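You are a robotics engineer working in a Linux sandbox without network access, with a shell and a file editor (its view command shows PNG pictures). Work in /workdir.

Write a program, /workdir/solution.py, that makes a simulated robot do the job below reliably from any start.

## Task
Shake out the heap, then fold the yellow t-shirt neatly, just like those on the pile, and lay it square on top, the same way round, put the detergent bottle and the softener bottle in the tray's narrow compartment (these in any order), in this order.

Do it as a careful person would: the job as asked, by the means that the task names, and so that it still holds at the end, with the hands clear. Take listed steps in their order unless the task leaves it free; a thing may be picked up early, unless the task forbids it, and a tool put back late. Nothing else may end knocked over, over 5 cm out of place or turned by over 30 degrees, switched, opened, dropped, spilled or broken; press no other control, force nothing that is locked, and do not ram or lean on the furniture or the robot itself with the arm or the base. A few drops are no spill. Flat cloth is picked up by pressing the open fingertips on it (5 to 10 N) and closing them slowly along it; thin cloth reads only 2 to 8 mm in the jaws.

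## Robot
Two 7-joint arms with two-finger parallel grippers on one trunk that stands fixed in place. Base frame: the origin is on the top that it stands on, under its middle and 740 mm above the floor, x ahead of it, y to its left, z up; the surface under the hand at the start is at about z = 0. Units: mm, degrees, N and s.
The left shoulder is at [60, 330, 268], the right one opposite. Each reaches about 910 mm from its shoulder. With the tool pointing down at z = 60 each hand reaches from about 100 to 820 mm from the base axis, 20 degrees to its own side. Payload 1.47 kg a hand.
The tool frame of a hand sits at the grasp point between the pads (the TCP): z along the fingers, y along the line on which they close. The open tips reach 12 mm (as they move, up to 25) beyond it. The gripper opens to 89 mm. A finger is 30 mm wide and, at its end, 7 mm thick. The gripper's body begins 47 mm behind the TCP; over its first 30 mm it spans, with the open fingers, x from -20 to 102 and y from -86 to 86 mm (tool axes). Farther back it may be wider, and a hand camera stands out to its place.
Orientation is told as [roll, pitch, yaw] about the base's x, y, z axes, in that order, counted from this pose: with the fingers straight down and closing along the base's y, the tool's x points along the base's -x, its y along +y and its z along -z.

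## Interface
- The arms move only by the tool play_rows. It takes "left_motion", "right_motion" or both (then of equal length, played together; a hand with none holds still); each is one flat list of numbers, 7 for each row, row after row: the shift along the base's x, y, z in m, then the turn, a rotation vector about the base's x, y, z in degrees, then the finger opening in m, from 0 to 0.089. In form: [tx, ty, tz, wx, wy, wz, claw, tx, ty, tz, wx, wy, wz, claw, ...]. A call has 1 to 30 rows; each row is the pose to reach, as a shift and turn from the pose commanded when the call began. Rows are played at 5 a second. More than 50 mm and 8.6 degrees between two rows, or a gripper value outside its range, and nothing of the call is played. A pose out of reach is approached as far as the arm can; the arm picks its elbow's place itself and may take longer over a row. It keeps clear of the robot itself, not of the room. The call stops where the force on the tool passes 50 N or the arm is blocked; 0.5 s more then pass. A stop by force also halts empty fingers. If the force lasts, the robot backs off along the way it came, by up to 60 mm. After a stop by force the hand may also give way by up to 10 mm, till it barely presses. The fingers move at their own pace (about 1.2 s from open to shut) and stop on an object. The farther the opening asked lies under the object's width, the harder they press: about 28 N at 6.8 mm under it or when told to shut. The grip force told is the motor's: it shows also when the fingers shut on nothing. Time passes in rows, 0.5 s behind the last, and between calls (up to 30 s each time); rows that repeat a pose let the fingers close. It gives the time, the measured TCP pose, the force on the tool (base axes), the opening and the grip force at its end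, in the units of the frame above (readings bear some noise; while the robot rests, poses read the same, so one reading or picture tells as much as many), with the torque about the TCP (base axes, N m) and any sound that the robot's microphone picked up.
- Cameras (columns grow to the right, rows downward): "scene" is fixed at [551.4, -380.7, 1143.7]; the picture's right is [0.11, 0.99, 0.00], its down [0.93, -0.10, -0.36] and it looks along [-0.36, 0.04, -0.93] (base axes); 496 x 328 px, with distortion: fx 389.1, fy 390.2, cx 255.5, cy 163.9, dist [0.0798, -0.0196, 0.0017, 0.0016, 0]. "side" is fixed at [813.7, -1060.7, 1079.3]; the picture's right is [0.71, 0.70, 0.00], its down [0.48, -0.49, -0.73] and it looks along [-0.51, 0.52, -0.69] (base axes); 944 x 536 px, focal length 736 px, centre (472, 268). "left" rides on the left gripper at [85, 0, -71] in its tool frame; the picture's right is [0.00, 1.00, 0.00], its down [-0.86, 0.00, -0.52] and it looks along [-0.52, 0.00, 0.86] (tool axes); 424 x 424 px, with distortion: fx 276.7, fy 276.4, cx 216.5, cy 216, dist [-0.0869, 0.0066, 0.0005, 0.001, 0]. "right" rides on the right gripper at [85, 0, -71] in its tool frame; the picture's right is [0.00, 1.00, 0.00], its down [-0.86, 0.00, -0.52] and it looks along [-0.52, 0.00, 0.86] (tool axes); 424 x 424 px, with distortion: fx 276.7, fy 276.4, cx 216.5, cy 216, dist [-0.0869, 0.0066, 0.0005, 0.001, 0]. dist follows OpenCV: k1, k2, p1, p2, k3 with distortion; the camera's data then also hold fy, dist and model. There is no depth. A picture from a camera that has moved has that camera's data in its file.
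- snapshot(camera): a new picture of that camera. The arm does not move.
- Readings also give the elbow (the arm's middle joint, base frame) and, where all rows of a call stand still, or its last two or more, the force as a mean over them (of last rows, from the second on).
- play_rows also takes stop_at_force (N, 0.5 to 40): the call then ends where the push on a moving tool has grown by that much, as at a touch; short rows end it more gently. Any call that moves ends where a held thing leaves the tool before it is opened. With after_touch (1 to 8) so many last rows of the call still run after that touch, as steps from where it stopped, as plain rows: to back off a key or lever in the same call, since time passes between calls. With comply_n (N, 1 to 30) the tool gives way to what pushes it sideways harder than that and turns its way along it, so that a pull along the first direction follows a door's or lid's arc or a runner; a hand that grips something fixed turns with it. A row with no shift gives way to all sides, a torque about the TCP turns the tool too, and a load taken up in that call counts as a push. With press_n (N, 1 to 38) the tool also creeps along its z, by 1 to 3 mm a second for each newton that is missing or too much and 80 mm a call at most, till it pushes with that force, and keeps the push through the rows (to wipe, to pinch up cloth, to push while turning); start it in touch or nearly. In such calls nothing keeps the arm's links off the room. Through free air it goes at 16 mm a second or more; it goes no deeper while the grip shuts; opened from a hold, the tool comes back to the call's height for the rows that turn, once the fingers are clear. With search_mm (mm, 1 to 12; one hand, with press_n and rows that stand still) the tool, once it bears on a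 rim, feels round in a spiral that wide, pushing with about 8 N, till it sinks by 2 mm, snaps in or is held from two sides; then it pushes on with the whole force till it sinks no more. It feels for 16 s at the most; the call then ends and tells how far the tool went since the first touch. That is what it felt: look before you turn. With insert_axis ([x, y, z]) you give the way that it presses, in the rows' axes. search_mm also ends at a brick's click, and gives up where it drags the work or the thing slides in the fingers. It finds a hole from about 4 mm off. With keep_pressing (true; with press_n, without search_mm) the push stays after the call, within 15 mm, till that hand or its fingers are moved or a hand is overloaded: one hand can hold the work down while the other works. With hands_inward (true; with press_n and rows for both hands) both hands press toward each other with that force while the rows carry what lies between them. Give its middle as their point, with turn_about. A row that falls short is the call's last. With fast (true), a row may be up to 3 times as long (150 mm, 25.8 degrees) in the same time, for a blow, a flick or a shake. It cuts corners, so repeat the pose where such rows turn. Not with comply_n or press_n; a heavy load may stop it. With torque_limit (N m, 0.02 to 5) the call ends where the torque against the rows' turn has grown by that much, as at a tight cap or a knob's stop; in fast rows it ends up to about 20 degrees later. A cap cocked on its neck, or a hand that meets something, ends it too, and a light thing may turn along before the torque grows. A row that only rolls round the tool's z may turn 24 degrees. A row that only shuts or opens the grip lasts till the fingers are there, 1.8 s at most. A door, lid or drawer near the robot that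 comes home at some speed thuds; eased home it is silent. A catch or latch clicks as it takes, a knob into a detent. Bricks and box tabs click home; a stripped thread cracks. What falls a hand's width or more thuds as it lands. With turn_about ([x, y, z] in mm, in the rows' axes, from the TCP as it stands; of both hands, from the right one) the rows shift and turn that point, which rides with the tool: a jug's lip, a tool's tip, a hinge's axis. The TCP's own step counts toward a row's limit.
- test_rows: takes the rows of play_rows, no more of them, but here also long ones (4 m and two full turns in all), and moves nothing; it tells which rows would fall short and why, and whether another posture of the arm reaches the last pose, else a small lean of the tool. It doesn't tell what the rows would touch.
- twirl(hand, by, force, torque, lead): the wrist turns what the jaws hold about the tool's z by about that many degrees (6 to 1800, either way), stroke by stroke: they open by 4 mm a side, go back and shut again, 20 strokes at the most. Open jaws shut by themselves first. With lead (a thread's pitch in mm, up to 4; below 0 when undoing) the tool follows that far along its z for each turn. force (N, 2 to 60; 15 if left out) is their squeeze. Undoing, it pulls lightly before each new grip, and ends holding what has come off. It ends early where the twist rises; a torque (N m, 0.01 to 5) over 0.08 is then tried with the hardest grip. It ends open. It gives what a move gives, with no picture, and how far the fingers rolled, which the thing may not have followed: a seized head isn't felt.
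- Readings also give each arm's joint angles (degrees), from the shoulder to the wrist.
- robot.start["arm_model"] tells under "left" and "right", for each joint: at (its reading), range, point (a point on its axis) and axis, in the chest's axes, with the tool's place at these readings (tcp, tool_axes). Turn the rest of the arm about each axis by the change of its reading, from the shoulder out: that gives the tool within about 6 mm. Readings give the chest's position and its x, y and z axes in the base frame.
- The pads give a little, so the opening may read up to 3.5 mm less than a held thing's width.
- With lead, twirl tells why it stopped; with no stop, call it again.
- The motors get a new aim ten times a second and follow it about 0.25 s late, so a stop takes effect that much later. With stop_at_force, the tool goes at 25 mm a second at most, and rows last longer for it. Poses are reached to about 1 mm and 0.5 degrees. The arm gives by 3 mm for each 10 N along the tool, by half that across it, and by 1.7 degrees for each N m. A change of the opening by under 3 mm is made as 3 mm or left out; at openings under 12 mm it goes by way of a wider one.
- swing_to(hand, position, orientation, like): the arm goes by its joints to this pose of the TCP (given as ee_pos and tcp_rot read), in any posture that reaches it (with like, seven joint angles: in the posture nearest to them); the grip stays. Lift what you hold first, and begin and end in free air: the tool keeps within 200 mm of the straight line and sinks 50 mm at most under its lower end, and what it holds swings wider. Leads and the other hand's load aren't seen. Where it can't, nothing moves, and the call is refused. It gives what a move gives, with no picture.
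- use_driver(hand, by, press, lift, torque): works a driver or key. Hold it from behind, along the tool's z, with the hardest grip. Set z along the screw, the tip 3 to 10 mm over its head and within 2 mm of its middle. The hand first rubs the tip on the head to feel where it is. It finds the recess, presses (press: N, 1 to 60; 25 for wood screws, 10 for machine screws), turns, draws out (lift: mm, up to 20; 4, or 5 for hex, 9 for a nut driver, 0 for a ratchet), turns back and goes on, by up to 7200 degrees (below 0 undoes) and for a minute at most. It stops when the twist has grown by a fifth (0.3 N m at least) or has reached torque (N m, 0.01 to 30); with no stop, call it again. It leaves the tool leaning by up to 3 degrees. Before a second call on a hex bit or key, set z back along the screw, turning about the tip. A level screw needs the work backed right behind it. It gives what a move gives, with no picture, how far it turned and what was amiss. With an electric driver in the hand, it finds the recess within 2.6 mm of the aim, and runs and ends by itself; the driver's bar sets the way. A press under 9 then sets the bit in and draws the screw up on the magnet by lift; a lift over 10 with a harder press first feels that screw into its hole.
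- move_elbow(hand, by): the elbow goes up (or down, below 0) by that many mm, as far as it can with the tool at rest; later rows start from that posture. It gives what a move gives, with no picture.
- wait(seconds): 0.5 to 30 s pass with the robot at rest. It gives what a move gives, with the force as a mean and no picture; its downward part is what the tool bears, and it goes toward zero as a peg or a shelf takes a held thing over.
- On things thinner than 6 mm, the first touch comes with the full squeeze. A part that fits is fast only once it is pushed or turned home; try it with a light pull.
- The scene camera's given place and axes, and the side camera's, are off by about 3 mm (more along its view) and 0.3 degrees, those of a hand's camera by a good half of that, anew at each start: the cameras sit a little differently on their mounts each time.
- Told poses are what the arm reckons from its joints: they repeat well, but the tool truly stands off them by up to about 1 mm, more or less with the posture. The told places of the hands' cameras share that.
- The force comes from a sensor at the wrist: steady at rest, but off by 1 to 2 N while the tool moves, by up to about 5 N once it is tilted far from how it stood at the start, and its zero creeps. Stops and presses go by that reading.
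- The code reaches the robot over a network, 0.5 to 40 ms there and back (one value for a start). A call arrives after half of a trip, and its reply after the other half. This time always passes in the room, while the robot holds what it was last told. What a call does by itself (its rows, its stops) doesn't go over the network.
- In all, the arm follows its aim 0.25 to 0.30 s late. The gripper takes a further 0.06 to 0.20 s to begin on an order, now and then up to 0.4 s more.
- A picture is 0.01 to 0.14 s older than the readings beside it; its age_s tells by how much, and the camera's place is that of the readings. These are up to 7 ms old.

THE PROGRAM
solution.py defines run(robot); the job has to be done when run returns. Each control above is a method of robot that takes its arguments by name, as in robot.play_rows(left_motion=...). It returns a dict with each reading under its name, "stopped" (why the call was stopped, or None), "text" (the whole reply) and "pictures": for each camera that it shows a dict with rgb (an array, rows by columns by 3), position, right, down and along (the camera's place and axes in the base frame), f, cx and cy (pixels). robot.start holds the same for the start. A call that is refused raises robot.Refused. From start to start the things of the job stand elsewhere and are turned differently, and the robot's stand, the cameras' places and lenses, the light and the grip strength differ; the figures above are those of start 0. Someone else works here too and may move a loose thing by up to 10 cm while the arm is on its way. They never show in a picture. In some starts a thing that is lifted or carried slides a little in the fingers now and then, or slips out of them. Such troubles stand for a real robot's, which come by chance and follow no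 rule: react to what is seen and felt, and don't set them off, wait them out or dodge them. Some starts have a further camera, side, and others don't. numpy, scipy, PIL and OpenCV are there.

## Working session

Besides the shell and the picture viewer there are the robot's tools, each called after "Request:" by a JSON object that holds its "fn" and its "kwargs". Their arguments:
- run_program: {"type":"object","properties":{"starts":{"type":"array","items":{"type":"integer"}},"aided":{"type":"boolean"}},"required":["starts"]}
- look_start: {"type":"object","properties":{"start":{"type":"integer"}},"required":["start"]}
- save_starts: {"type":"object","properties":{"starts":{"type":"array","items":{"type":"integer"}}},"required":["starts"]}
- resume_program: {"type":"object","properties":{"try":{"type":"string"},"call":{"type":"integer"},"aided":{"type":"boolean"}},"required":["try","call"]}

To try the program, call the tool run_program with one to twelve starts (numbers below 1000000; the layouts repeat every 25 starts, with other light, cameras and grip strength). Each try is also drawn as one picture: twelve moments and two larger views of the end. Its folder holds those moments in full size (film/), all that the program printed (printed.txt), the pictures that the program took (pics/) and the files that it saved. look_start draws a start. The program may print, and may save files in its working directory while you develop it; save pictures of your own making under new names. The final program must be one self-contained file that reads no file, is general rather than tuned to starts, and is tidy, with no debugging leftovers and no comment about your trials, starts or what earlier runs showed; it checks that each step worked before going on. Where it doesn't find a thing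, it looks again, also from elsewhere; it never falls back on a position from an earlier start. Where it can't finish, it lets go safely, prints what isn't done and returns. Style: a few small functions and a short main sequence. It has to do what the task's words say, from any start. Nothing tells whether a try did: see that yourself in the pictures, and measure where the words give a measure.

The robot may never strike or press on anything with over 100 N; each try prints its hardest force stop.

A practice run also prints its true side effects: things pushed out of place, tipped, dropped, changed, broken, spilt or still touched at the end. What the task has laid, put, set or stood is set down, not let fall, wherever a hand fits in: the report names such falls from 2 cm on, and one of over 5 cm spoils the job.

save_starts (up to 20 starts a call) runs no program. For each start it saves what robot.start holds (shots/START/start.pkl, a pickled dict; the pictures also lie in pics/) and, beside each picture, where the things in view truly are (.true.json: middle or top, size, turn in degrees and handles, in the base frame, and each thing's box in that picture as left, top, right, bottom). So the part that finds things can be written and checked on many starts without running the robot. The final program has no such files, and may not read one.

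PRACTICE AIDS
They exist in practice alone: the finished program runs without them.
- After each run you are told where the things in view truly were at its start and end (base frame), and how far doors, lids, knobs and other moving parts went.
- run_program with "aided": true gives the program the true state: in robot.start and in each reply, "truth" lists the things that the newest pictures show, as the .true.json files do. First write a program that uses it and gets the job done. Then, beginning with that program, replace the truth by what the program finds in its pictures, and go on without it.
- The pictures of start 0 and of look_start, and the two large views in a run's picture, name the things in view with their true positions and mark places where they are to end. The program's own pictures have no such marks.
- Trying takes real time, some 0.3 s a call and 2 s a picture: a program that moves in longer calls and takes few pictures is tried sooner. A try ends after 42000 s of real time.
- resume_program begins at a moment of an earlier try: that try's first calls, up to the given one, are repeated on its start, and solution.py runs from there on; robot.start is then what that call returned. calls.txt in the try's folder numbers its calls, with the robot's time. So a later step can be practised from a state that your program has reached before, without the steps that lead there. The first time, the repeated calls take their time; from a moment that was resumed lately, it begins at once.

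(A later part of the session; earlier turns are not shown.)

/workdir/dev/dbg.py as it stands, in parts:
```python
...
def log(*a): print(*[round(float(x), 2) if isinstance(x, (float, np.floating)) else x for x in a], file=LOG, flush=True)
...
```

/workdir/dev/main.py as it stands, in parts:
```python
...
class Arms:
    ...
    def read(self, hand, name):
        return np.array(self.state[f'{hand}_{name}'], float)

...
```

Request:
{"fn": "run_program", "kwargs": {"starts": [148,149,150,151,152,153,154,155,156,157,158,159], "aided": true}}

```text
start 148: the program ran to its end; ended at 79 s after 45 calls; force stops 0; side effects: none; picture: runs/024_start148/film.png
truly, at the start (base frame, mm): yellow t-shirt middle [39.0, -615.0, 32.0], its own corners (two of the hem, then the upper outer ends) [[115.0, -593.0, 1.0], [46.0, -617.0, 1.0], [-31.0, -529.0, 1.0], [109.0, -678.0, 1.0]], the middle of its top edge [-48.0, -611.0, 5.0], 20% lying open; detergent bottle middle [529.0, -633.0, 64.0], turned 86.0 degrees; tray's narrow compartment top [309.0, 134.0, 4.0], turned 86.0 degrees; softener bottle middle [369.0, -632.0, 64.0], turned 106.0 degrees; folded yellow t-shirt middle [481.0, 125.0, 35.0], turned 87.0 degrees; folded yellow t-shirt middle [474.0, 127.0, 14.0], turned 86.0 degrees; brown offer tray middle [437.0, 126.0, 8.0], turned 86.0 degrees
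truly, at the end (base frame, mm): yellow t-shirt middle [39.0, -615.0, 32.0], its own corners (two of the hem, then the upper outer ends) [[115.0, -593.0, 1.0], [46.0, -617.0, 1.0], [-31.0, -529.0, 1.0], [109.0, -678.0, 1.0]], the middle of its top edge [-48.0, -611.0, 5.0], 20% lying open; detergent bottle middle [309.0, 164.0, 68.0], turned -103.0 degrees; tray's narrow compartment top [309.0, 134.0, 4.0], turned 86.0 degrees; softener bottle middle [304.0, 72.0, 68.0], turned -77.0 degrees; folded yellow t-shirt middle [481.0, 125.0, 35.0], turned 87.0 degrees; folded yellow t-shirt middle [474.0, 127.0, 14.0], turned 86.0 degrees; brown offer tray middle [437.0, 126.0, 8.0], turned 86.0 degrees

start 149: the program ran to its end; ended at 100 s after 59 calls; force stops 0; side effects: none; picture: runs/024_start149/film.png
truly, at the start (base frame, mm): yellow t-shirt middle [145.0, -657.0, 32.0], its own corners (two of the hem, then the upper outer ends) [[222.0, -677.0, 1.0], [151.0, -662.0, 1.0], [128.0, -548.0, 1.0], [174.0, -747.0, 1.0]], the middle of its top edge [72.0, -610.0, 5.0], 20% lying open; detergent bottle middle [480.0, -645.0, 64.0], turned 96.0 degrees; tray's narrow compartment top [313.0, 143.0, 4.0], turned 92.0 degrees; softener bottle middle [387.0, -657.0, 64.0], turned 100.0 degrees; door lever middle [-222.0, -1011.0, 281.0], turned to -0.0 degrees (shut 0.0, open 40.0); folded yellow t-shirt middle [485.0, 150.0, 35.0], turned 92.0 degrees; folded yellow t-shirt middle [476.0, 148.0, 14.0], turned 91.0 degrees; brown offer tray middle [442.0, 147.0, 8.0], turned 92.0 degrees
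truly, at the end (base frame, mm): yellow t-shirt middle [145.0, -657.0, 32.0], its own corners (two of the hem, then the upper outer ends) [[222.0, -677.0, 1.0], [151.0, -662.0, 1.0], [128.0, -548.0, 1.0], [174.0, -747.0, 1.0]], the middle of its top edge [72.0, -610.0, 5.0], 20% lying open; detergent bottle middle [309.0, 173.0, 68.0], turned 174.0 degrees; tray's narrow compartment top [313.0, 143.0, 4.0], turned 92.0 degrees; softener bottle middle [312.0, 78.0, 68.0], turned 133.0 degrees; folded yellow t-shirt middle [485.0, 150.0, 35.0], turned 92.0 degrees; folded yellow t-shirt middle [476.0, 148.0, 14.0], turned 91.0 degrees; brown offer tray middle [442.0, 147.0, 8.0], turned 92.0 degrees
truly, parts that move: door lever turns from 0 (shut) to 40 (open) degrees: -0 at the start, -0 to -0 on the way, -0 at the end
Going for a bottle again: stopped in row 1 (right hand): the held thing left the tool; the commanded pose is now the measured one

start 150: the program ran to its end; ended at 160 s after 89 calls; force stops 0; side effects: none; picture: runs/024_start150/film.png
truly, at the start (base frame, mm): yellow t-shirt middle [-52.0, -624.0, 32.0], its own corners (two of the hem, then the upper outer ends) [[24.0, -647.0, 1.0], [-47.0, -629.0, 1.0], [-64.0, -514.0, 1.0], [-27.0, -715.0, 1.0]], the middle of its top edge [-123.0, -573.0, 5.0], 21% lying open; detergent bottle middle [376.0, -640.0, 64.0], turned 95.0 degrees; tray's narrow compartment top [198.0, 102.0, 4.0], turned 100.0 degrees; softener bottle middle [279.0, -656.0, 64.0], turned 106.0 degrees; folded yellow t-shirt middle [367.0, 134.0, 35.0], turned 101.0 degrees; folded yellow t-shirt middle [359.0, 127.0, 14.0], turned 100.0 degrees; brown offer tray middle [325.0, 125.0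, 8.0], turned 100.0 degrees
truly, at the end (base frame, mm): yellow t-shirt middle [-52.0, -624.0, 32.0], its own corners (two of the hem, then the upper outer ends) [[24.0, -647.0, 1.0], [-47.0, -629.0, 1.0], [-64.0, -514.0, 1.0], [-27.0, -715.0, 1.0]], the middle of its top edge [-123.0, -573.0, 5.0], 21% lying open; detergent bottle middle [194.0, 127.0, 68.0], turned -66.0 degrees; tray's narrow compartment top [198.0, 102.0, 4.0], turned 100.0 degrees; softener bottle middle [209.0, 38.0, 68.0], turned -64.0 degrees; folded yellow t-shirt middle [367.0, 135.0, 35.0], turned 101.0 degrees; folded yellow t-shirt middle [359.0, 127.0, 14.0], turned 100.0 degrees; brown offer tray middle [325.0, 125.0, 8.0], turned 100.0 degrees
Going for a bottle again: stopped in row 12 (right hand): the held thing left the tool; the commanded pose is now the measured one
Going for a bottle again: stopped in row 24 (right hand): the held thing left the tool; the commanded pose is now the measured one

start 151: the program ran to its end; ended at 93 s after 43 calls; force stops 0; side effects: none; picture: runs/024_start151/film.png
truly, at the start (base frame, mm): yellow t-shirt middle [-12.0, -678.0, 32.0], its own corners (two of the hem, then the upper outer ends) [[65.0, -661.0, 1.0], [-5.0, -680.0, 1.0], [-77.0, -588.0, 1.0], [54.0, -745.0, 1.0]], the middle of its top edge [-99.0, -668.0, 5.0], 20% lying open; detergent bottle middle [380.0, -658.0, 64.0], turned 109.0 degrees; tray's narrow compartment top [204.0, 181.0, 4.0], turned 84.0 degrees; softener bottle middle [265.0, -627.0, 64.0], turned 61.0 degrees; folded yellow t-shirt middle [375.0, 166.0, 35.0], turned 85.0 degrees; folded yellow t-shirt middle [369.0, 170.0, 14.0], turned 84.0 degrees; brown offer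 tray middle [332.0, 169.0, 8.0], turned 84.0 degrees
truly, at the end (base frame, mm): yellow t-shirt middle [-12.0, -678.0, 32.0], its own corners (two of the hem, then the upper outer ends) [[65.0, -661.0, 1.0], [-5.0, -680.0, 1.0], [-77.0, -588.0, 1.0], [54.0, -745.0, 1.0]], the middle of its top edge [-99.0, -668.0, 5.0], 20% lying open; detergent bottle middle [204.0, 209.0, 68.0], turned -149.0 degrees; tray's narrow compartment top [204.0, 181.0, 4.0], turned 84.0 degrees; softener bottle middle [196.0, 115.0, 68.0], turned -123.0 degrees; folded yellow t-shirt middle [375.0, 166.0, 35.0], turned 85.0 degrees; folded yellow t-shirt middle [369.0, 170.0, 14.0], turned 84.0 degrees; brown offer tray middle [332.0, 169.0, 8.0], turned 84.0 degrees

start 152: the program ran to its end; ended at 88 s after 43 calls; force stops 0; side effects: none; picture: runs/024_start152/film.png
truly, at the start (base frame, mm): yellow t-shirt middle [-25.0, -558.0, 32.0], its own corners (two of the hem, then the upper outer ends) [[54.0, -569.0, 1.0], [-19.0, -562.0, 1.0], [-54.0, -451.0, 1.0], [14.0, -644.0, 1.0]], the middle of its top edge [-103.0, -518.0, 5.0], 21% lying open; detergent bottle middle [439.0, -654.0, 64.0], turned 101.0 degrees; tray's narrow compartment top [215.0, 173.0, 4.0], turned 90.0 degrees; softener bottle middle [309.0, -655.0, 64.0], turned 109.0 degrees; folded yellow t-shirt middle [387.0, 174.0, 35.0], turned 90.0 degrees; folded yellow t-shirt middle [380.0, 173.0, 14.0], turned 89.0 degrees; brown offer tray middle [344.0, 173.0, 8.0], turned 90.0 degrees
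truly, at the end (base frame, mm): yellow t-shirt middle [-25.0, -558.0, 32.0], its own corners (two of the hem, then the upper outer ends) [[54.0, -569.0, 1.0], [-19.0, -562.0, 1.0], [-54.0, -451.0, 1.0], [14.0, -644.0, 1.0]], the middle of its top edge [-103.0, -518.0, 5.0], 21% lying open; detergent bottle middle [214.0, 202.0, 68.0], turned -169.0 degrees; tray's narrow compartment top [215.0, 173.0, 4.0], turned 90.0 degrees; softener bottle middle [216.0, 109.0, 68.0], turned -71.0 degrees; folded yellow t-shirt middle [387.0, 174.0, 35.0], turned 90.0 degrees; folded yellow t-shirt middle [380.0, 173.0, 14.0], turned 89.0 degrees; brown offer tray middle [344.0, 173.0, 8.0], turned 90.0 degrees

start 153: the program ran to its end; ended at 77 s after 43 calls; force stops 0; side effects: none; picture: runs/024_start153/film.png
truly, at the start (base frame, mm): yellow t-shirt middle [37.0, -564.0, 32.0], its own corners (two of the hem, then the upper outer ends) [[116.0, -567.0, 1.0], [43.0, -568.0, 1.0], [-2.0, -461.0, 1.0], [84.0, -646.0, 1.0]], the middle of its top edge [-44.0, -533.0, 5.0], 21% lying open; detergent bottle middle [531.0, -630.0, 64.0], turned 75.0 degrees; tray's narrow compartment top [300.0, 149.0, 4.0], turned 95.0 degrees; softener bottle middle [439.0, -651.0, 64.0], turned 98.0 degrees; folded yellow t-shirt middle [471.0, 166.0, 35.0], turned 96.0 degrees; folded yellow t-shirt middle [462.0, 161.0, 14.0], turned 95.0 degrees; brown offer tray middle [428.0, 161.0, 8.0], turned 95.0 degrees
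truly, at the end (base frame, mm): yellow t-shirt middle [37.0, -564.0, 32.0], its own corners (two of the hem, then the upper outer ends) [[116.0, -567.0, 1.0], [43.0, -568.0, 1.0], [-2.0, -461.0, 1.0], [84.0, -646.0, 1.0]], the middle of its top edge [-44.0, -533.0, 5.0], 21% lying open; detergent bottle middle [294.0, 174.0, 68.0], turned 157.0 degrees; tray's narrow compartment top [300.0, 149.0, 4.0], turned 95.0 degrees; softener bottle middle [302.0, 83.0, 68.0], turned -76.0 degrees; folded yellow t-shirt middle [471.0, 166.0, 35.0], turned 96.0 degrees; folded yellow t-shirt middle [462.0, 161.0, 14.0], turned 95.0 degrees; brown offer tray middle [428.0, 161.0, 8.0], turned 95.0 degrees

start 154: the program ran to its end; ended at 78 s after 45 calls; force stops 0; side effects: none; picture: runs/024_start154/film.png
truly, at the start (base frame, mm): yellow t-shirt middle [72.0, -638.0, 32.0], its own corners (two of the hem, then the upper outer ends) [[151.0, -631.0, 1.0], [79.0, -642.0, 1.0], [19.0, -542.0, 1.0], [130.0, -713.0, 1.0]], the middle of its top edge [-13.0, -619.0, 5.0], 21% lying open; detergent bottle middle [539.0, -630.0, 64.0], turned 75.0 degrees; tray's narrow compartment top [296.0, 155.0, 4.0], turned 92.0 degrees; softener bottle middle [355.0, -641.0, 64.0], turned 111.0 degrees; folded yellow t-shirt middle [468.0, 162.0, 35.0], turned 92.0 degrees; folded yellow t-shirt middle [459.0, 159.0, 14.0], turned 91.0 degrees; brown offer tray middle [425.0, 159.0, 8.0], turned 92.0 degrees; door lever middle [-222.0, -1011.0, 281.0], turned to -0.0 degrees (shut 0.0, open 40.0)
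truly, at the end (base frame, mm): yellow t-shirt middle [72.0, -638.0, 32.0], its own corners (two of the hem, then the upper outer ends) [[151.0, -631.0, 1.0], [79.0, -642.0, 1.0], [19.0, -542.0, 1.0], [130.0, -713.0, 1.0]], the middle of its top edge [-13.0, -619.0, 5.0], 21% lying open; detergent bottle middle [292.0, 181.0, 68.0], turned -104.0 degrees; tray's narrow compartment top [296.0, 155.0, 4.0], turned 92.0 degrees; softener bottle middle [294.0, 90.0, 68.0], turned -68.0 degrees; folded yellow t-shirt middle [468.0, 162.0, 35.0], turned 92.0 degrees; folded yellow t-shirt middle [459.0, 159.0, 14.0], turned 91.0 degrees; brown offer tray middle [425.0, 159.0, 8.0], turned 92.0 degrees
truly, parts that move: door lever turns from 0 (shut) to 40 (open) degrees: -0 at the start, -0 to -0 on the way, -0 at the end

start 155: the program ran to its end; ended at 141 s after 76 calls; force stops 0; side effects: none; picture: runs/024_start155/film.png
truly, at the start (base frame, mm): yellow t-shirt middle [66.0, -649.0, 32.0], its own corners (two of the hem, then the upper outer ends) [[144.0, -635.0, 1.0], [73.0, -651.0, 1.0], [5.0, -557.0, 1.0], [130.0, -718.0, 1.0]], the middle of its top edge [-20.0, -636.0, 5.0], 20% lying open; detergent bottle middle [513.0, -639.0, 64.0], turned 114.0 degrees; tray's narrow compartment top [294.0, 143.0, 4.0], turned 90.0 degrees; softener bottle middle [374.0, -629.0, 64.0], turned 98.0 degrees; folded yellow t-shirt middle [465.0, 146.0, 35.0], turned 91.0 degrees; folded yellow t-shirt middle [458.0, 145.0, 14.0], turned 90.0 degrees; brown offer tray middle [422.0, 144.0, 8.0], turned 90.0 degrees; red dishcloth middle [83.0, 152.0, 20.0], its own corners [[126.0, 86.0, 1.0], [146.0, 216.0, 20.0], [106.0,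 203.0, 34.0], [-11.0, 130.0, 1.0]], 28% lying open
truly, at the end (base frame, mm): yellow t-shirt middle [66.0, -649.0, 32.0], its own corners (two of the hem, then the upper outer ends) [[144.0, -635.0, 1.0], [73.0, -651.0, 1.0], [5.0, -557.0, 1.0], [130.0, -718.0, 1.0]], the middle of its top edge [-20.0, -636.0, 5.0], 20% lying open; detergent bottle middle [295.0, 176.0, 68.0], turned -63.0 degrees; tray's narrow compartment top [294.0, 144.0, 4.0], turned 90.0 degrees; softener bottle middle [294.0, 84.0, 68.0], turned -51.0 degrees; folded yellow t-shirt middle [465.0, 146.0, 35.0], turned 91.0 degrees; folded yellow t-shirt middle [458.0, 145.0, 14.0], turned 90.0 degrees; brown offer tray middle [422.0, 144.0, 8.0], turned 90.0 degrees
Going for a bottle again: stopped in row 23 (right hand): the held thing left the tool; the commanded pose is now the measured one

start 156: the program ran to its end; ended at 85 s after 45 calls; force stops 0; side effects: none; picture: runs/024_start156/film.png
truly, at the start (base frame, mm): yellow t-shirt middle [44.0, -648.0, 32.0], its own corners (two of the hem, then the upper outer ends) [[123.0, -647.0, 1.0], [50.0, -652.0, 1.0], [-2.0, -548.0, 1.0], [96.0, -727.0, 1.0]], the middle of its top edge [-39.0, -622.0, 5.0], 21% lying open; detergent bottle middle [423.0, -660.0, 64.0], turned 79.0 degrees; tray's narrow compartment top [198.0, 204.0, 4.0], turned 78.0 degrees; softener bottle middle [287.0, -651.0, 64.0], turned 97.0 degrees; folded yellow t-shirt middle [366.0, 168.0, 35.0], turned 78.0 degrees; folded yellow t-shirt middle [360.0, 174.0, 14.0], turned 77.0 degrees; brown offer tray middle [324.0, 176.0, 8.0], turned 78.0 degrees
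truly, at the end (base frame, mm): yellow t-shirt middle [44.0, -648.0, 32.0], its own corners (two of the hem, then the upper outer ends) [[123.0, -647.0, 1.0], [50.0, -652.0, 1.0], [-2.0, -548.0, 1.0], [96.0, -727.0, 1.0]], the middle of its top edge [-39.0, -622.0, 5.0], 21% lying open; detergent bottle middle [205.0, 232.0, 68.0], turned -112.0 degrees; tray's narrow compartment top [198.0, 204.0, 4.0], turned 78.0 degrees; softener bottle middle [185.0, 141.0, 68.0], turned -95.0 degrees; folded yellow t-shirt middle [366.0, 168.0, 35.0], turned 78.0 degrees; folded yellow t-shirt middle [360.0, 174.0, 14.0], turned 77.0 degrees; brown offer tray middle [324.0, 176.0, 8.0], turned 78.0 degrees

start 157: the program ran to its end; ended at 76 s after 43 calls; force stops 0; side effects: none; picture: runs/024_start157/film.png
truly, at the start (base frame, mm): yellow t-shirt middle [90.0, -563.0, 32.0], its own corners (two of the hem, then the upper outer ends) [[165.0, -591.0, 1.0], [95.0, -569.0, 1.0], [85.0, -453.0, 1.0], [110.0, -656.0, 1.0]], the middle of its top edge [23.0, -509.0, 5.0], 21% lying open; detergent bottle middle [557.0, -633.0, 64.0], turned 75.0 degrees; tray's narrow compartment top [303.0, 153.0, 4.0], turned 84.0 degrees; softener bottle middle [368.0, -634.0, 64.0], turned 87.0 degrees; folded yellow t-shirt middle [474.0, 137.0, 35.0], turned 84.0 degrees; folded yellow t-shirt middle [468.0, 141.0, 14.0], turned 83.0 degrees; brown offer tray middle [431.0, 140.0, 8.0], turned 84.0 degrees
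truly, at the end (base frame, mm): yellow t-shirt middle [90.0, -563.0, 32.0], its own corners (two of the hem, then the upper outer ends) [[165.0, -591.0, 1.0], [95.0, -569.0, 1.0], [85.0, -453.0, 1.0], [110.0, -656.0, 1.0]], the middle of its top edge [23.0, -509.0, 5.0], 21% lying open; detergent bottle middle [306.0, 182.0, 68.0], turned -110.0 degrees; tray's narrow compartment top [303.0, 153.0, 4.0], turned 84.0 degrees; softener bottle middle [297.0, 91.0, 68.0], turned -100.0 degrees; folded yellow t-shirt middle [474.0, 137.0, 35.0], turned 84.0 degrees; folded yellow t-shirt middle [468.0, 141.0, 14.0], turned 83.0 degrees; brown offer tray middle [431.0, 140.0, 8.0], turned 84.0 degrees

start 158: the program ran to its end; ended at 76 s after 43 calls; force stops 0; side effects: none; picture: runs/024_start158/film.png
truly, at the start (base frame, mm): yellow t-shirt middle [52.0, -559.0, 32.0], its own corners (two of the hem, then the upper outer ends) [[130.0, -575.0, 1.0], [57.0, -564.0, 1.0], [29.0, -451.0, 1.0], [85.0, -648.0, 1.0]], the middle of its top edge [-24.0, -516.0, 5.0], 21% lying open; detergent bottle middle [506.0, -631.0, 64.0], turned 84.0 degrees; tray's narrow compartment top [310.0, 144.0, 4.0], turned 86.0 degrees; softener bottle middle [387.0, -647.0, 64.0], turned 79.0 degrees; folded yellow t-shirt middle [482.0, 133.0, 35.0], turned 86.0 degrees; folded yellow t-shirt middle [475.0, 136.0, 14.0], turned 85.0 degrees; brown offer tray middle [438.0, 135.0, 8.0], turned 86.0 degrees
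truly, at the end (base frame, mm): yellow t-shirt middle [52.0, -559.0, 32.0], its own corners (two of the hem, then the upper outer ends) [[130.0, -575.0, 1.0], [57.0, -564.0, 1.0], [29.0, -451.0, 1.0], [85.0, -648.0, 1.0]], the middle of its top edge [-24.0, -516.0, 5.0], 21% lying open; detergent bottle middle [311.0, 172.0, 68.0], turned 164.0 degrees; tray's narrow compartment top [310.0, 144.0, 4.0], turned 86.0 degrees; softener bottle middle [305.0, 79.0, 68.0], turned -105.0 degrees; folded yellow t-shirt middle [482.0, 133.0, 35.0], turned 86.0 degrees; folded yellow t-shirt middle [475.0, 136.0, 14.0], turned 85.0 degrees; brown offer tray middle [438.0, 135.0, 8.0], turned 86.0 degrees

start 159: the program ran to its end; ended at 89 s after 43 calls; force stops 0; side effects: none; picture: runs/024_start159/film.png
truly, at the start (base frame, mm): yellow t-shirt middle [-62.0, -656.0, 32.0], its own corners (two of the hem, then the upper outer ends) [[16.0, -641.0, 1.0], [-55.0, -658.0, 1.0], [-123.0, -564.0, 1.0], [2.0, -725.0, 1.0]], the middle of its top edge [-148.0, -644.0, 5.0], 21% lying open; detergent bottle middle [394.0, -654.0, 64.0], turned 69.0 degrees; tray's narrow compartment top [211.0, 164.0, 4.0], turned 87.0 degrees; softener bottle middle [287.0, -659.0, 64.0], turned 89.0 degrees; folded yellow t-shirt middle [382.0, 155.0, 35.0], turned 87.0 degrees; folded yellow t-shirt middle [375.0, 157.0, 14.0], turned 86.0 degrees; brown offer tray middle [339.0, 156.0, 8.0], turned 87.0 degrees
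truly, at the end (base frame, mm): yellow t-shirt middle [-62.0, -656.0, 32.0], its own corners (two of the hem, then the upper outer ends) [[16.0, -641.0, 1.0], [-55.0, -658.0, 1.0], [-123.0, -564.0, 1.0], [2.0, -725.0, 1.0]], the middle of its top edge [-148.0, -644.0, 5.0], 21% lying open; detergent bottle middle [214.0, 193.0, 68.0], turned 155.0 degrees; tray's narrow compartment top [211.0, 164.0, 4.0], turned 87.0 degrees; softener bottle middle [210.0, 104.0, 68.0], turned -95.0 degrees; folded yellow t-shirt middle [382.0, 155.0, 35.0], turned 87.0 degrees; folded yellow t-shirt middle [375.0, 157.0, 14.0], turned 86.0 degrees; brown offer tray middle [339.0, 156.0, 8.0], turned 87.0 degrees
```

```bash
cd /workdir/runs; for s in 149 150 155; do echo "== $s"; grep -E "MOVED|FAILED|Traceback|upright|STOP.*limit|TIME gripped|lying.* (0.[5-9]|1\.)" 024_start$s/log.txt | cut -c1-130 | head -42; grep -A3 "left the tool" 024_start$s/log.txt | grep " r " | uniq; done; grep -c unwound 024*/log.txt; grep -h -A2 "TIME down" 024*/log.txt | grep " r " | cut -c1-130
```

```text
== 149
TIME gripped 16.8 47 call 9
MOVED detergent bottle [ 480. -645.   64.] [ 300. -100.   91.] 1 23.0
MOVED detergent bottle [ 300. -100.   91.] [309. 173.  68.] 0 174.0
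TIME gripped 55.0 146 call 29
MOVED softener bottle [ 387. -657.   64.] [299. -99.  64.] 1 131.0
FAILED stopped in row 1 (right hand): the held thing left the tool; the commanded pose is now the measured one
TIME gripped 84.2 226 call 46
MOVED softener bottle [298. -99.  64.] [299. -98.  98.] 1 131.0
MOVED softener bottle [299. -98.  98.] [312.  78.  68.] 0 133.0
   r [ 300. -100.  103.] -59 [0. 0.] F [-0.2  0.2 -0.3] w 40.4 q [ 24 -19  20 153   9  45  96]
== 150
TIME gripped 15.7 34 call 9
FAILED stopped in row 12 (right hand): the held thing left the tool; the commanded pose is now the measured one
lying softener bottle 0.63 [ 266. -675.    0.] -128.0
TIME gripped 39.7 81 call 24
FAILED stopped in row 24 (right hand): the held thing left the tool; the commanded pose is now the measured one
MOVED detergent bottle [ 376. -638.   64.] [ 433. -240.   24.] 90 178.0
lying softener bottle 0.6 [ 264. -676.    0.] -128.0
lying detergent bottle 0.51 [ 442. -238.    0.] 96.0
lying detergent bottle 0.82 [ 435. -240.    0.] 88.0
TIME gripped 66.4 140 call 41
TIME upright 71.4 152 call 42
MOVED detergent bottle [ 433. -240.   24.] [ 386. -210.   64.] 0 -77.0
TIME gripped 94.1 206 call 55
MOVED detergent bottle [ 386. -210.   64.] [ 299. -100.   98.] 0 142.0
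MOVED detergent bottle [ 299. -100.   98.] [194. 127.  68.] 0 -66.0
TIME gripped 134.3 322 call 75
MOVED softener bottle [ 279. -656.   64.] [299. -98.  99.] 0 137.0
MOVED softener bottle [299. -98.  99.] [209.  38.  68.] 0 -64.0
   r [ 378. -640.  103.] -79 [-0.  0.] F [ 0.5 -0.5  0. ] w 40.5 q [-33   3 -12 131   1  46  34]
   r [ 440. -330.  103.] -102 [0. 0.] F [-0.2  0.  -0.1] w 39.2 q [  3  -8  -3 144  -1  44 102]
== 155
TIME gripped 15.3 34 call 9
MOVED detergent bottle [ 513. -639.   64.] [ 301. -101.   97.] 0 146.0
MOVED detergent bottle [ 301. -101.   97.] [295. 176.  68.] 0 -63.0
TIME gripped 53.0 121 call 29
MOVED softener bottle [ 374. -629.   64.] [298. -98.  98.] 0 130.0
FAILED stopped in row 23 (right hand): the held thing left the tool; the commanded pose is now the measured one
MOVED softener bottle [298. -98.  98.] [296.   0.  35.] 79 -50.0
lying softener bottle 1.19 [296.  -2.   0.] 96.0
lying softener bottle 0.96 [292.  14.   0.] 92.0
lying softener bottle 1.31 [296.   0.   0.] 96.0
TIME gripped 86.7 207 call 48
TIME upright 91.3 220 call 49
MOVED softener bottle [296.   0.  35.] [ 383. -204.   64.] 0 -51.0
TIME gripped 114.2 279 call 62
MOVED softener bottle [ 383. -204.   64.] [298. -99.  99.] 0 170.0
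MOVED softener bottle [298. -99.  99.] [294.  84.  68.] 0 -51.0
   r [294. -21. 103.] 95 [-0.  0.] F [-0.3  0.2 -0.1] w 39.9 q [ 49  -7   4 142   1  44 -43]
024_start148/log.txt:0
024_start149/log.txt:0
024_start150/log.txt:0
024_start151/log.txt:0
024_start152/log.txt:0
024_start153/log.txt:0
024_start154/log.txt:0
024_start155/log.txt:0
024_start156/log.txt:0
024_start157/log.txt:0
024_start158/log.txt:0
024_start159/log.txt:0
   r [309. 163.  74.] 86 [-0.  0.] F [ 0.  -0.2 -1.9] w 46.4 q [ 39  27  27 107 -15  50 -13]
   r [304.  73.  72.] 86 [ 0. -0.] F [-0.3  0.  -2. ] w 46.4 q [ 47  11  12 127  -4  42 -24]
   r [309. 173.  79.] 92 [-0. -0.] F [-0.1  0.7 -2. ] w 46.4 q [ 43  27  24 104 -14  52 -20]
   r [311.  83.  73.] 92 [0. 0.] F [-0.2  0.  -2.3] w 46.8 q [ 63  13  -4 124   1  43 -34]
   r [ 379. -198.   64.] 120 [-35.  61.] F [ 0.3  0.1 -0.3] w 46.5 q [  26   39  -40  120   58  105 -171]
   r [193. 128.  73.] 100 [ 0. -0.] F [-0.6  0.  -2.2] w 46.5 q [ 67  12   7 125  -3  43 -24]
   r [209.  40.  72.] 100 [-0.  0.] F [-0.6 -0.1 -2.1] w 46.5 q [ 80  -1 -12 142   0  39 -32]
   r [205. 209.  72.] 85 [ 0. -0.] F [ 0.2  0.1 -1.8] w 46.4 q [ 48  29  30 105 -18  51   2]
   r [197. 119.  72.] 85 [ 0. -0.] F [-0.1 -0.2 -2. ] w 46.4 q [ 66  11   7 127  -2  42 -10]
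   r [215. 204.  72.] 91 [0. 0.] F [ 0.4  0.2 -1.9] w 46.5 q [ 49  28  28 106 -16  50  -6]
   r [217. 111.  72.] 90 [-0. -0.] F [ 0.  -0.3 -1.6] w 46.7 q [ 59  11  12 127  -3  42 -17]
   r [294. 177.  74.] 95 [0. 0.] F [-0.1  0.3 -2.1] w 46.0 q [ 51  26  16 106 -10  49 -23]
   r [302.  87.  72.] 95 [0. 0.] F [-0.3  0.4 -2. ] w 45.5 q [ 61  13  -1 124   0  43 -36]
   r [292. 182.  72.] 91 [-0. -0.] F [ 0.2  0.3 -1.6] w 46.8 q [ 36  31  34 104 -21  52 -12]
   r [294.  91.  72.] 92 [-0.  0.] F [-0.2  0.6 -1.4] w 46.8 q [ 45  13  17 124  -5  43 -27]
   r [294. 175.  85.] 90 [ 0. -0.] F [-0.1  0.  -1.9] w 45.9 q [ 44  26  24 105 -13  52 -16]
   r [ 381. -200.   69.] 120 [-35.  61.] F [ 0.6 -3.9  2. ] w 45.9 q [  14   33  -27  121   53   99 -166]
   r [294.  86.  72.] 90 [ 0. -0.] F [-0.2 -0.3 -1.6] w 46.5 q [ 47  12  14 125  -4  43 -26]
   r [205. 231.  73.] 78 [ 0. -0.] F [-0.1 -0.1 -1.8] w 46.1 q [ 47  34  33  99 -22  54  11]
   r [187. 143.  73.] 78 [-0.  0.] F [-0.1  0.1 -1.8] w 46.1 q [ 59  14  17 122  -6  44   0]
   r [306. 181.  71.] 84 [-0. -0.] F [ 0.4 -0.1 -1.5] w 46.4 q [ 44  29  23 103 -14  51 -11]
   r [297.  92.  73.] 84 [ 0. -0.] F [ 0.1 -0.3 -1.8] w 46.4 q [ 55  13   6 124  -2  43 -22]
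   r [312. 171.  72.] 86 [ 0. -0.] F [ 0.1  0.  -2.1] w 46.4 q [ 54  26  10 105  -6  50 -19]
   r [306.  81.  72.] 86 [-0.  0.] F [ 0.1 -0.2 -2.1] w 46.4 q [ 69  12 -10 125   3  43 -29]
   r [214. 194.  71.] 87 [-0. -0.] F [-0.1  0.2 -1.8] w 46.4 q [ 46  27  30 108 -17  50  -2]
   r [210. 105.  72.] 86 [ 0. -0.] F [ 0.   0.1 -1.5] w 46.4 q [ 54  10  17 129  -4  42 -12]
```

```bash
cd /workdir/runs; python3 - <<'EOF'
import glob,re
for f in sorted(glob.glob('0*/log.txt')):
    L=open(f).read().split('\n')
    for i,l in enumerate(L):
        if l.startswith('STOP') and 'left the tool' in l and 'right hand' in l:
            r=[x for x in L[i:i+5] if x.startswith('   r')]
            mv=[]
            for x in L[i+5:i+22]:
                if x.startswith('TIME gripped'): break
                if x.startswith('MOVED'): mv.append(x[6:])
            prev=[x for x in L[:i] if x.startswith('   r')][-1]
            print(f[:13],re.search(r'row \d+',l).group(),prev[5:26],'->',r[0][5:28] if r else '',mv[:1])
EOF
```

```text
008_start2/lo row 7 [ 251. -215.    5.] 1 -> [ 281. -382.  387.] 39  []
009_start19/l row 10 [ 278. -280.    5.] - -> [328. 107. 311.] -11 [- []
010_start25/l row 17 [ 280. -656.  103.] 1 -> [ 313. -440.  107.] -78 []
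011_start50/l row 20 [ 276. -656.   68.] 9 -> [300. -90. 104.] 90 [0. ['softener bottle [ 279. -656.   64.] [307. -99.  64.] 0']
011_start52/l row 12 [ 311. -655.   68.] 0 -> [ 413. -379.  103.] 71  ['softener bottle [ 309. -655.   64.] [ 378. -445.   64.] 0']
011_start52/l row 1 [ 376. -449.   69.] - -> [ 377. -450.  103.] -90 []
011_start54/l row 9 [ 357. -643.   68.] - -> [ 381. -496.  109.] -41 ['softener bottle [ 355. -641.   64.] [ 363. -524.   64.] 0']
011_start54/l row 1 [ 364. -527.   69.] - -> [ 364. -516.  102.] -90 ['softener bottle [ 363. -524.   64.] [ 367. -526.   64.] 0']
011_start54/l row 30 [ 541. -631.   68.] - -> [ 419. -211.  104.] 90  ['detergent bottle [ 539. -630.   64.] [ 420. -212.   64.] 0']
011_start58/l row 19 [ 506. -628.   69.] - -> [ 506. -403.  104.] 28  ['detergent bottle [ 506. -631.   64.] [ 511. -407.   64.] 0']
011_start58/l row 5 [ 511. -402.   69.] - -> [ 512. -315.  104.] -76 ['detergent bottle [ 511. -407.   64.] [ 511. -365.   64.] 0']
011_start61/l row 1 [ 290. -636.   68.] - -> [ 289. -636.  104.] -90 ['softener bottle [ 290. -635.   64.] [ 292. -638.   64.] 0']
012_start64/l row 1 [ 513. -627.   68.] - -> [ 512. -627.  102.] -88 ['detergent bottle [ 514. -625.   64.] [ 508. -623.   64.] 0']
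012_start64/l row 30 [ 508. -624.   68.] - -> [ 439. -330.  103.] 90  ['detergent bottle [ 508. -623.   64.] [ 453. -390.   64.] 0']
012_start65/l row 27 [ 430. -649.   68.] - -> [ 300. -100.  104.] 90  ['detergent bottle [ 428. -649.   64.] [ 329. -148.   64.] 0']
012_start65/l row 27 [ 314. -633.   68.] - -> [ 373. -490.  104.] 90  ['softener bottle [ 313. -628.   64.] [ 322. -623.   64.] 0']
012_start67/l row 6 [ 308. -635.   69.] - -> [ 308. -635.  102.] -51 []
013_start87/l row 1 [ 548. -660.   69.] - -> [ 299. -100.  103.] 90  []
013_start91/l row 5 [ 473. -649.   67.] - -> [264.  44. 102.] 78 [-0 ['detergent bottle [ 300. -100.  100.] [291. -67.  64.] 0']
013_start93/l row 13 [ 417. -655.   68.] - -> [ 416. -655.  103.] 4 [ []
013_start93/l row 1 [ 261. -634.   68.] - -> [ 262. -632.  102.] -90 []
013_start93/l row 8 [ 263. -636.   69.] - -> [ 263. -634.  102.] -29 []
013_start93/l row 10 [ 263. -633.   69.] - -> [ 263. -635.  104.] -18 []
013_start94/l row 25 [ 525. -642.   67.] 3 -> [ 300. -100.  103.] 90  ['detergent bottle [ 524. -643.   64.] [ 352. -188.   64.] 0']
013_start96/l row 13 [ 320. -653.   69.] - -> [ 319. -650.  103.] 8 [ ['softener bottle [ 320. -646.   64.] [ 313. -648.   64.] 0']
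013_start97/l row 9 [ 409. -640.   68.] - -> [ 410. -640.  103.] 65  []
013_start97/l row 19 [ 413. -638.   69.] - -> [ 439. -342.  103.] 90  ['detergent bottle [ 411. -640.   64.] [ 427. -478.   64.] 0']
015_start103/ row 1 [ 532. -630.   69.] 1 -> [ 532. -631.  102.] 16  ['detergent bottle [ 531. -630.   64.] [ 536. -633.   64.] 0']
015_start104/ row 15 [ 356. -644.   68.] - -> [ 356. -644.  103.] 20  []
015_start104/ row 5 [ 355. -647.   68.] - -> [299.  54. 102.] 92 [-0 ['softener bottle [ 300. -103.   99.] [301. -71.  64.] 0']
020_start125/ row 7 [ 280. -658.   68.] - -> [ 280. -658.  103.] -37 []
020_start125/ row 1 [ 283. -659.   69.] - -> [ 282. -659.  102.] -90 ['softener bottle [ 281. -657.   64.] [ 287. -659.   64.] 0']
020_start125/ row 25 [ 288. -660.   69.] - -> [ 319. -595.  104.] 90  ['softener bottle [ 287. -659.   64.] [ 292. -657.   64.] 0']
020_start125/ row 6 [ 293. -659.   68.] - -> [ 341. -168.  102.] 90  ['softener bottle [ 292. -657.   64.] [ 418. -295.   64.] 0']
020_start129/ row 21 [ 540. -632.   68.] - -> [ 541. -631.  103.] 72  []
020_start133/ row 20 [ 507. -630.   66.] 8 -> [ 411. -283.  103.] 90  ['detergent bottle [ 506. -631.   64.] [ 461. -413.   64.] 0']
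020_start133/ row 1 [ 386. -651.   68.] - -> [ 300. -101.  103.] 90  ['softener bottle [ 295. -114.   67.] [ 298. -106.   64.] 0']
020_start134/ row 23 [ 395. -654.   68.] 3 -> [ 371. -216.  103.] 90  ['detergent bottle [ 394. -654.   64.] [ 436. -342.   64.] 0']
020_start134/ row 20 [ 437. -344.   68.] - -> [ 437. -344.  102.] 63  []
020_start134/ row 30 [ 288. -661.   69.] - -> [ 406. -404.  103.] 90  ['softener bottle [ 287. -659.   64.] [ 362. -498.   64.] 0']
020_start134/ row 5 [ 362. -500.   68.] - -> [200.  -3. 102.] 87 [-0 ['softener bottle [ 300. -102.   99.] [215. -28.  24.] 90']
023_start140/ row 1 [ 428. -651.   68.] - -> [ 427. -652.  103.] -90 ['detergent bottle [ 428. -649.   64.] [ 429. -656.   64.] 0 122.0']
023_start140/ row 8 [ 429. -657.   68.] - -> [ 436. -437.  103.] -92 ['detergent bottle [ 429. -656.   64.] [ 394. -449.   24.] 90 -1.0']
023_start140/ row 12 [ 390. -216.   70.] 9 -> [ 390. -216.  103.] 1 [ []
023_start140/ row 17 [ 390. -215.   69.] 9 -> [ 300. -101.  104.] 75  ['detergent bottle [299. -99.  97.] [ 299. -101.   64.] 0 -62.0']
023_start141/ row 8 [ 476. -646.   68.] - -> [ 453. -441.  103.] -84 ['detergent bottle [ 473. -647.   64.] [ 466. -543.   64.] 0 87.0']
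023_start146/ row 5 [ 371. -127.   11.] - -> [ 373. -142.   44.] 4 [ []
023_start146/ row 17 [ 370. -128.   10.] - -> [ 379. -191.   45.] 103 ['detergent bottle [ 367. -131.   24.] [ 380. -180.   24.] 90 173.0']
023_start147/ row 15 [ 410. -643.   68.] - -> [ 301. -100.  103.] 53  ['detergent bottle [298. -98. 100.] [ 296. -107.   64.] 0 -139.0']
024_start149/ row 1 [ 385. -660.   68.] - -> [ 300. -100.  103.] -59 []
024_start150/ row 12 [ 380. -639.   68.] 1 -> [ 378. -640.  103.] -79 []
024_start150/ row 24 [ 378. -638.   68.] 1 -> [ 440. -330.  103.] -10 ['detergent bottle [ 376. -638.   64.] [ 433. -240.   24.] 90 178.0']
024_start155/ row 23 [ 373. -632.   69.] - -> [294. -21. 103.] 95 [-0 ['softener bottle [298. -98.  98.] [296.   0.  35.] 79 -50.0']
```

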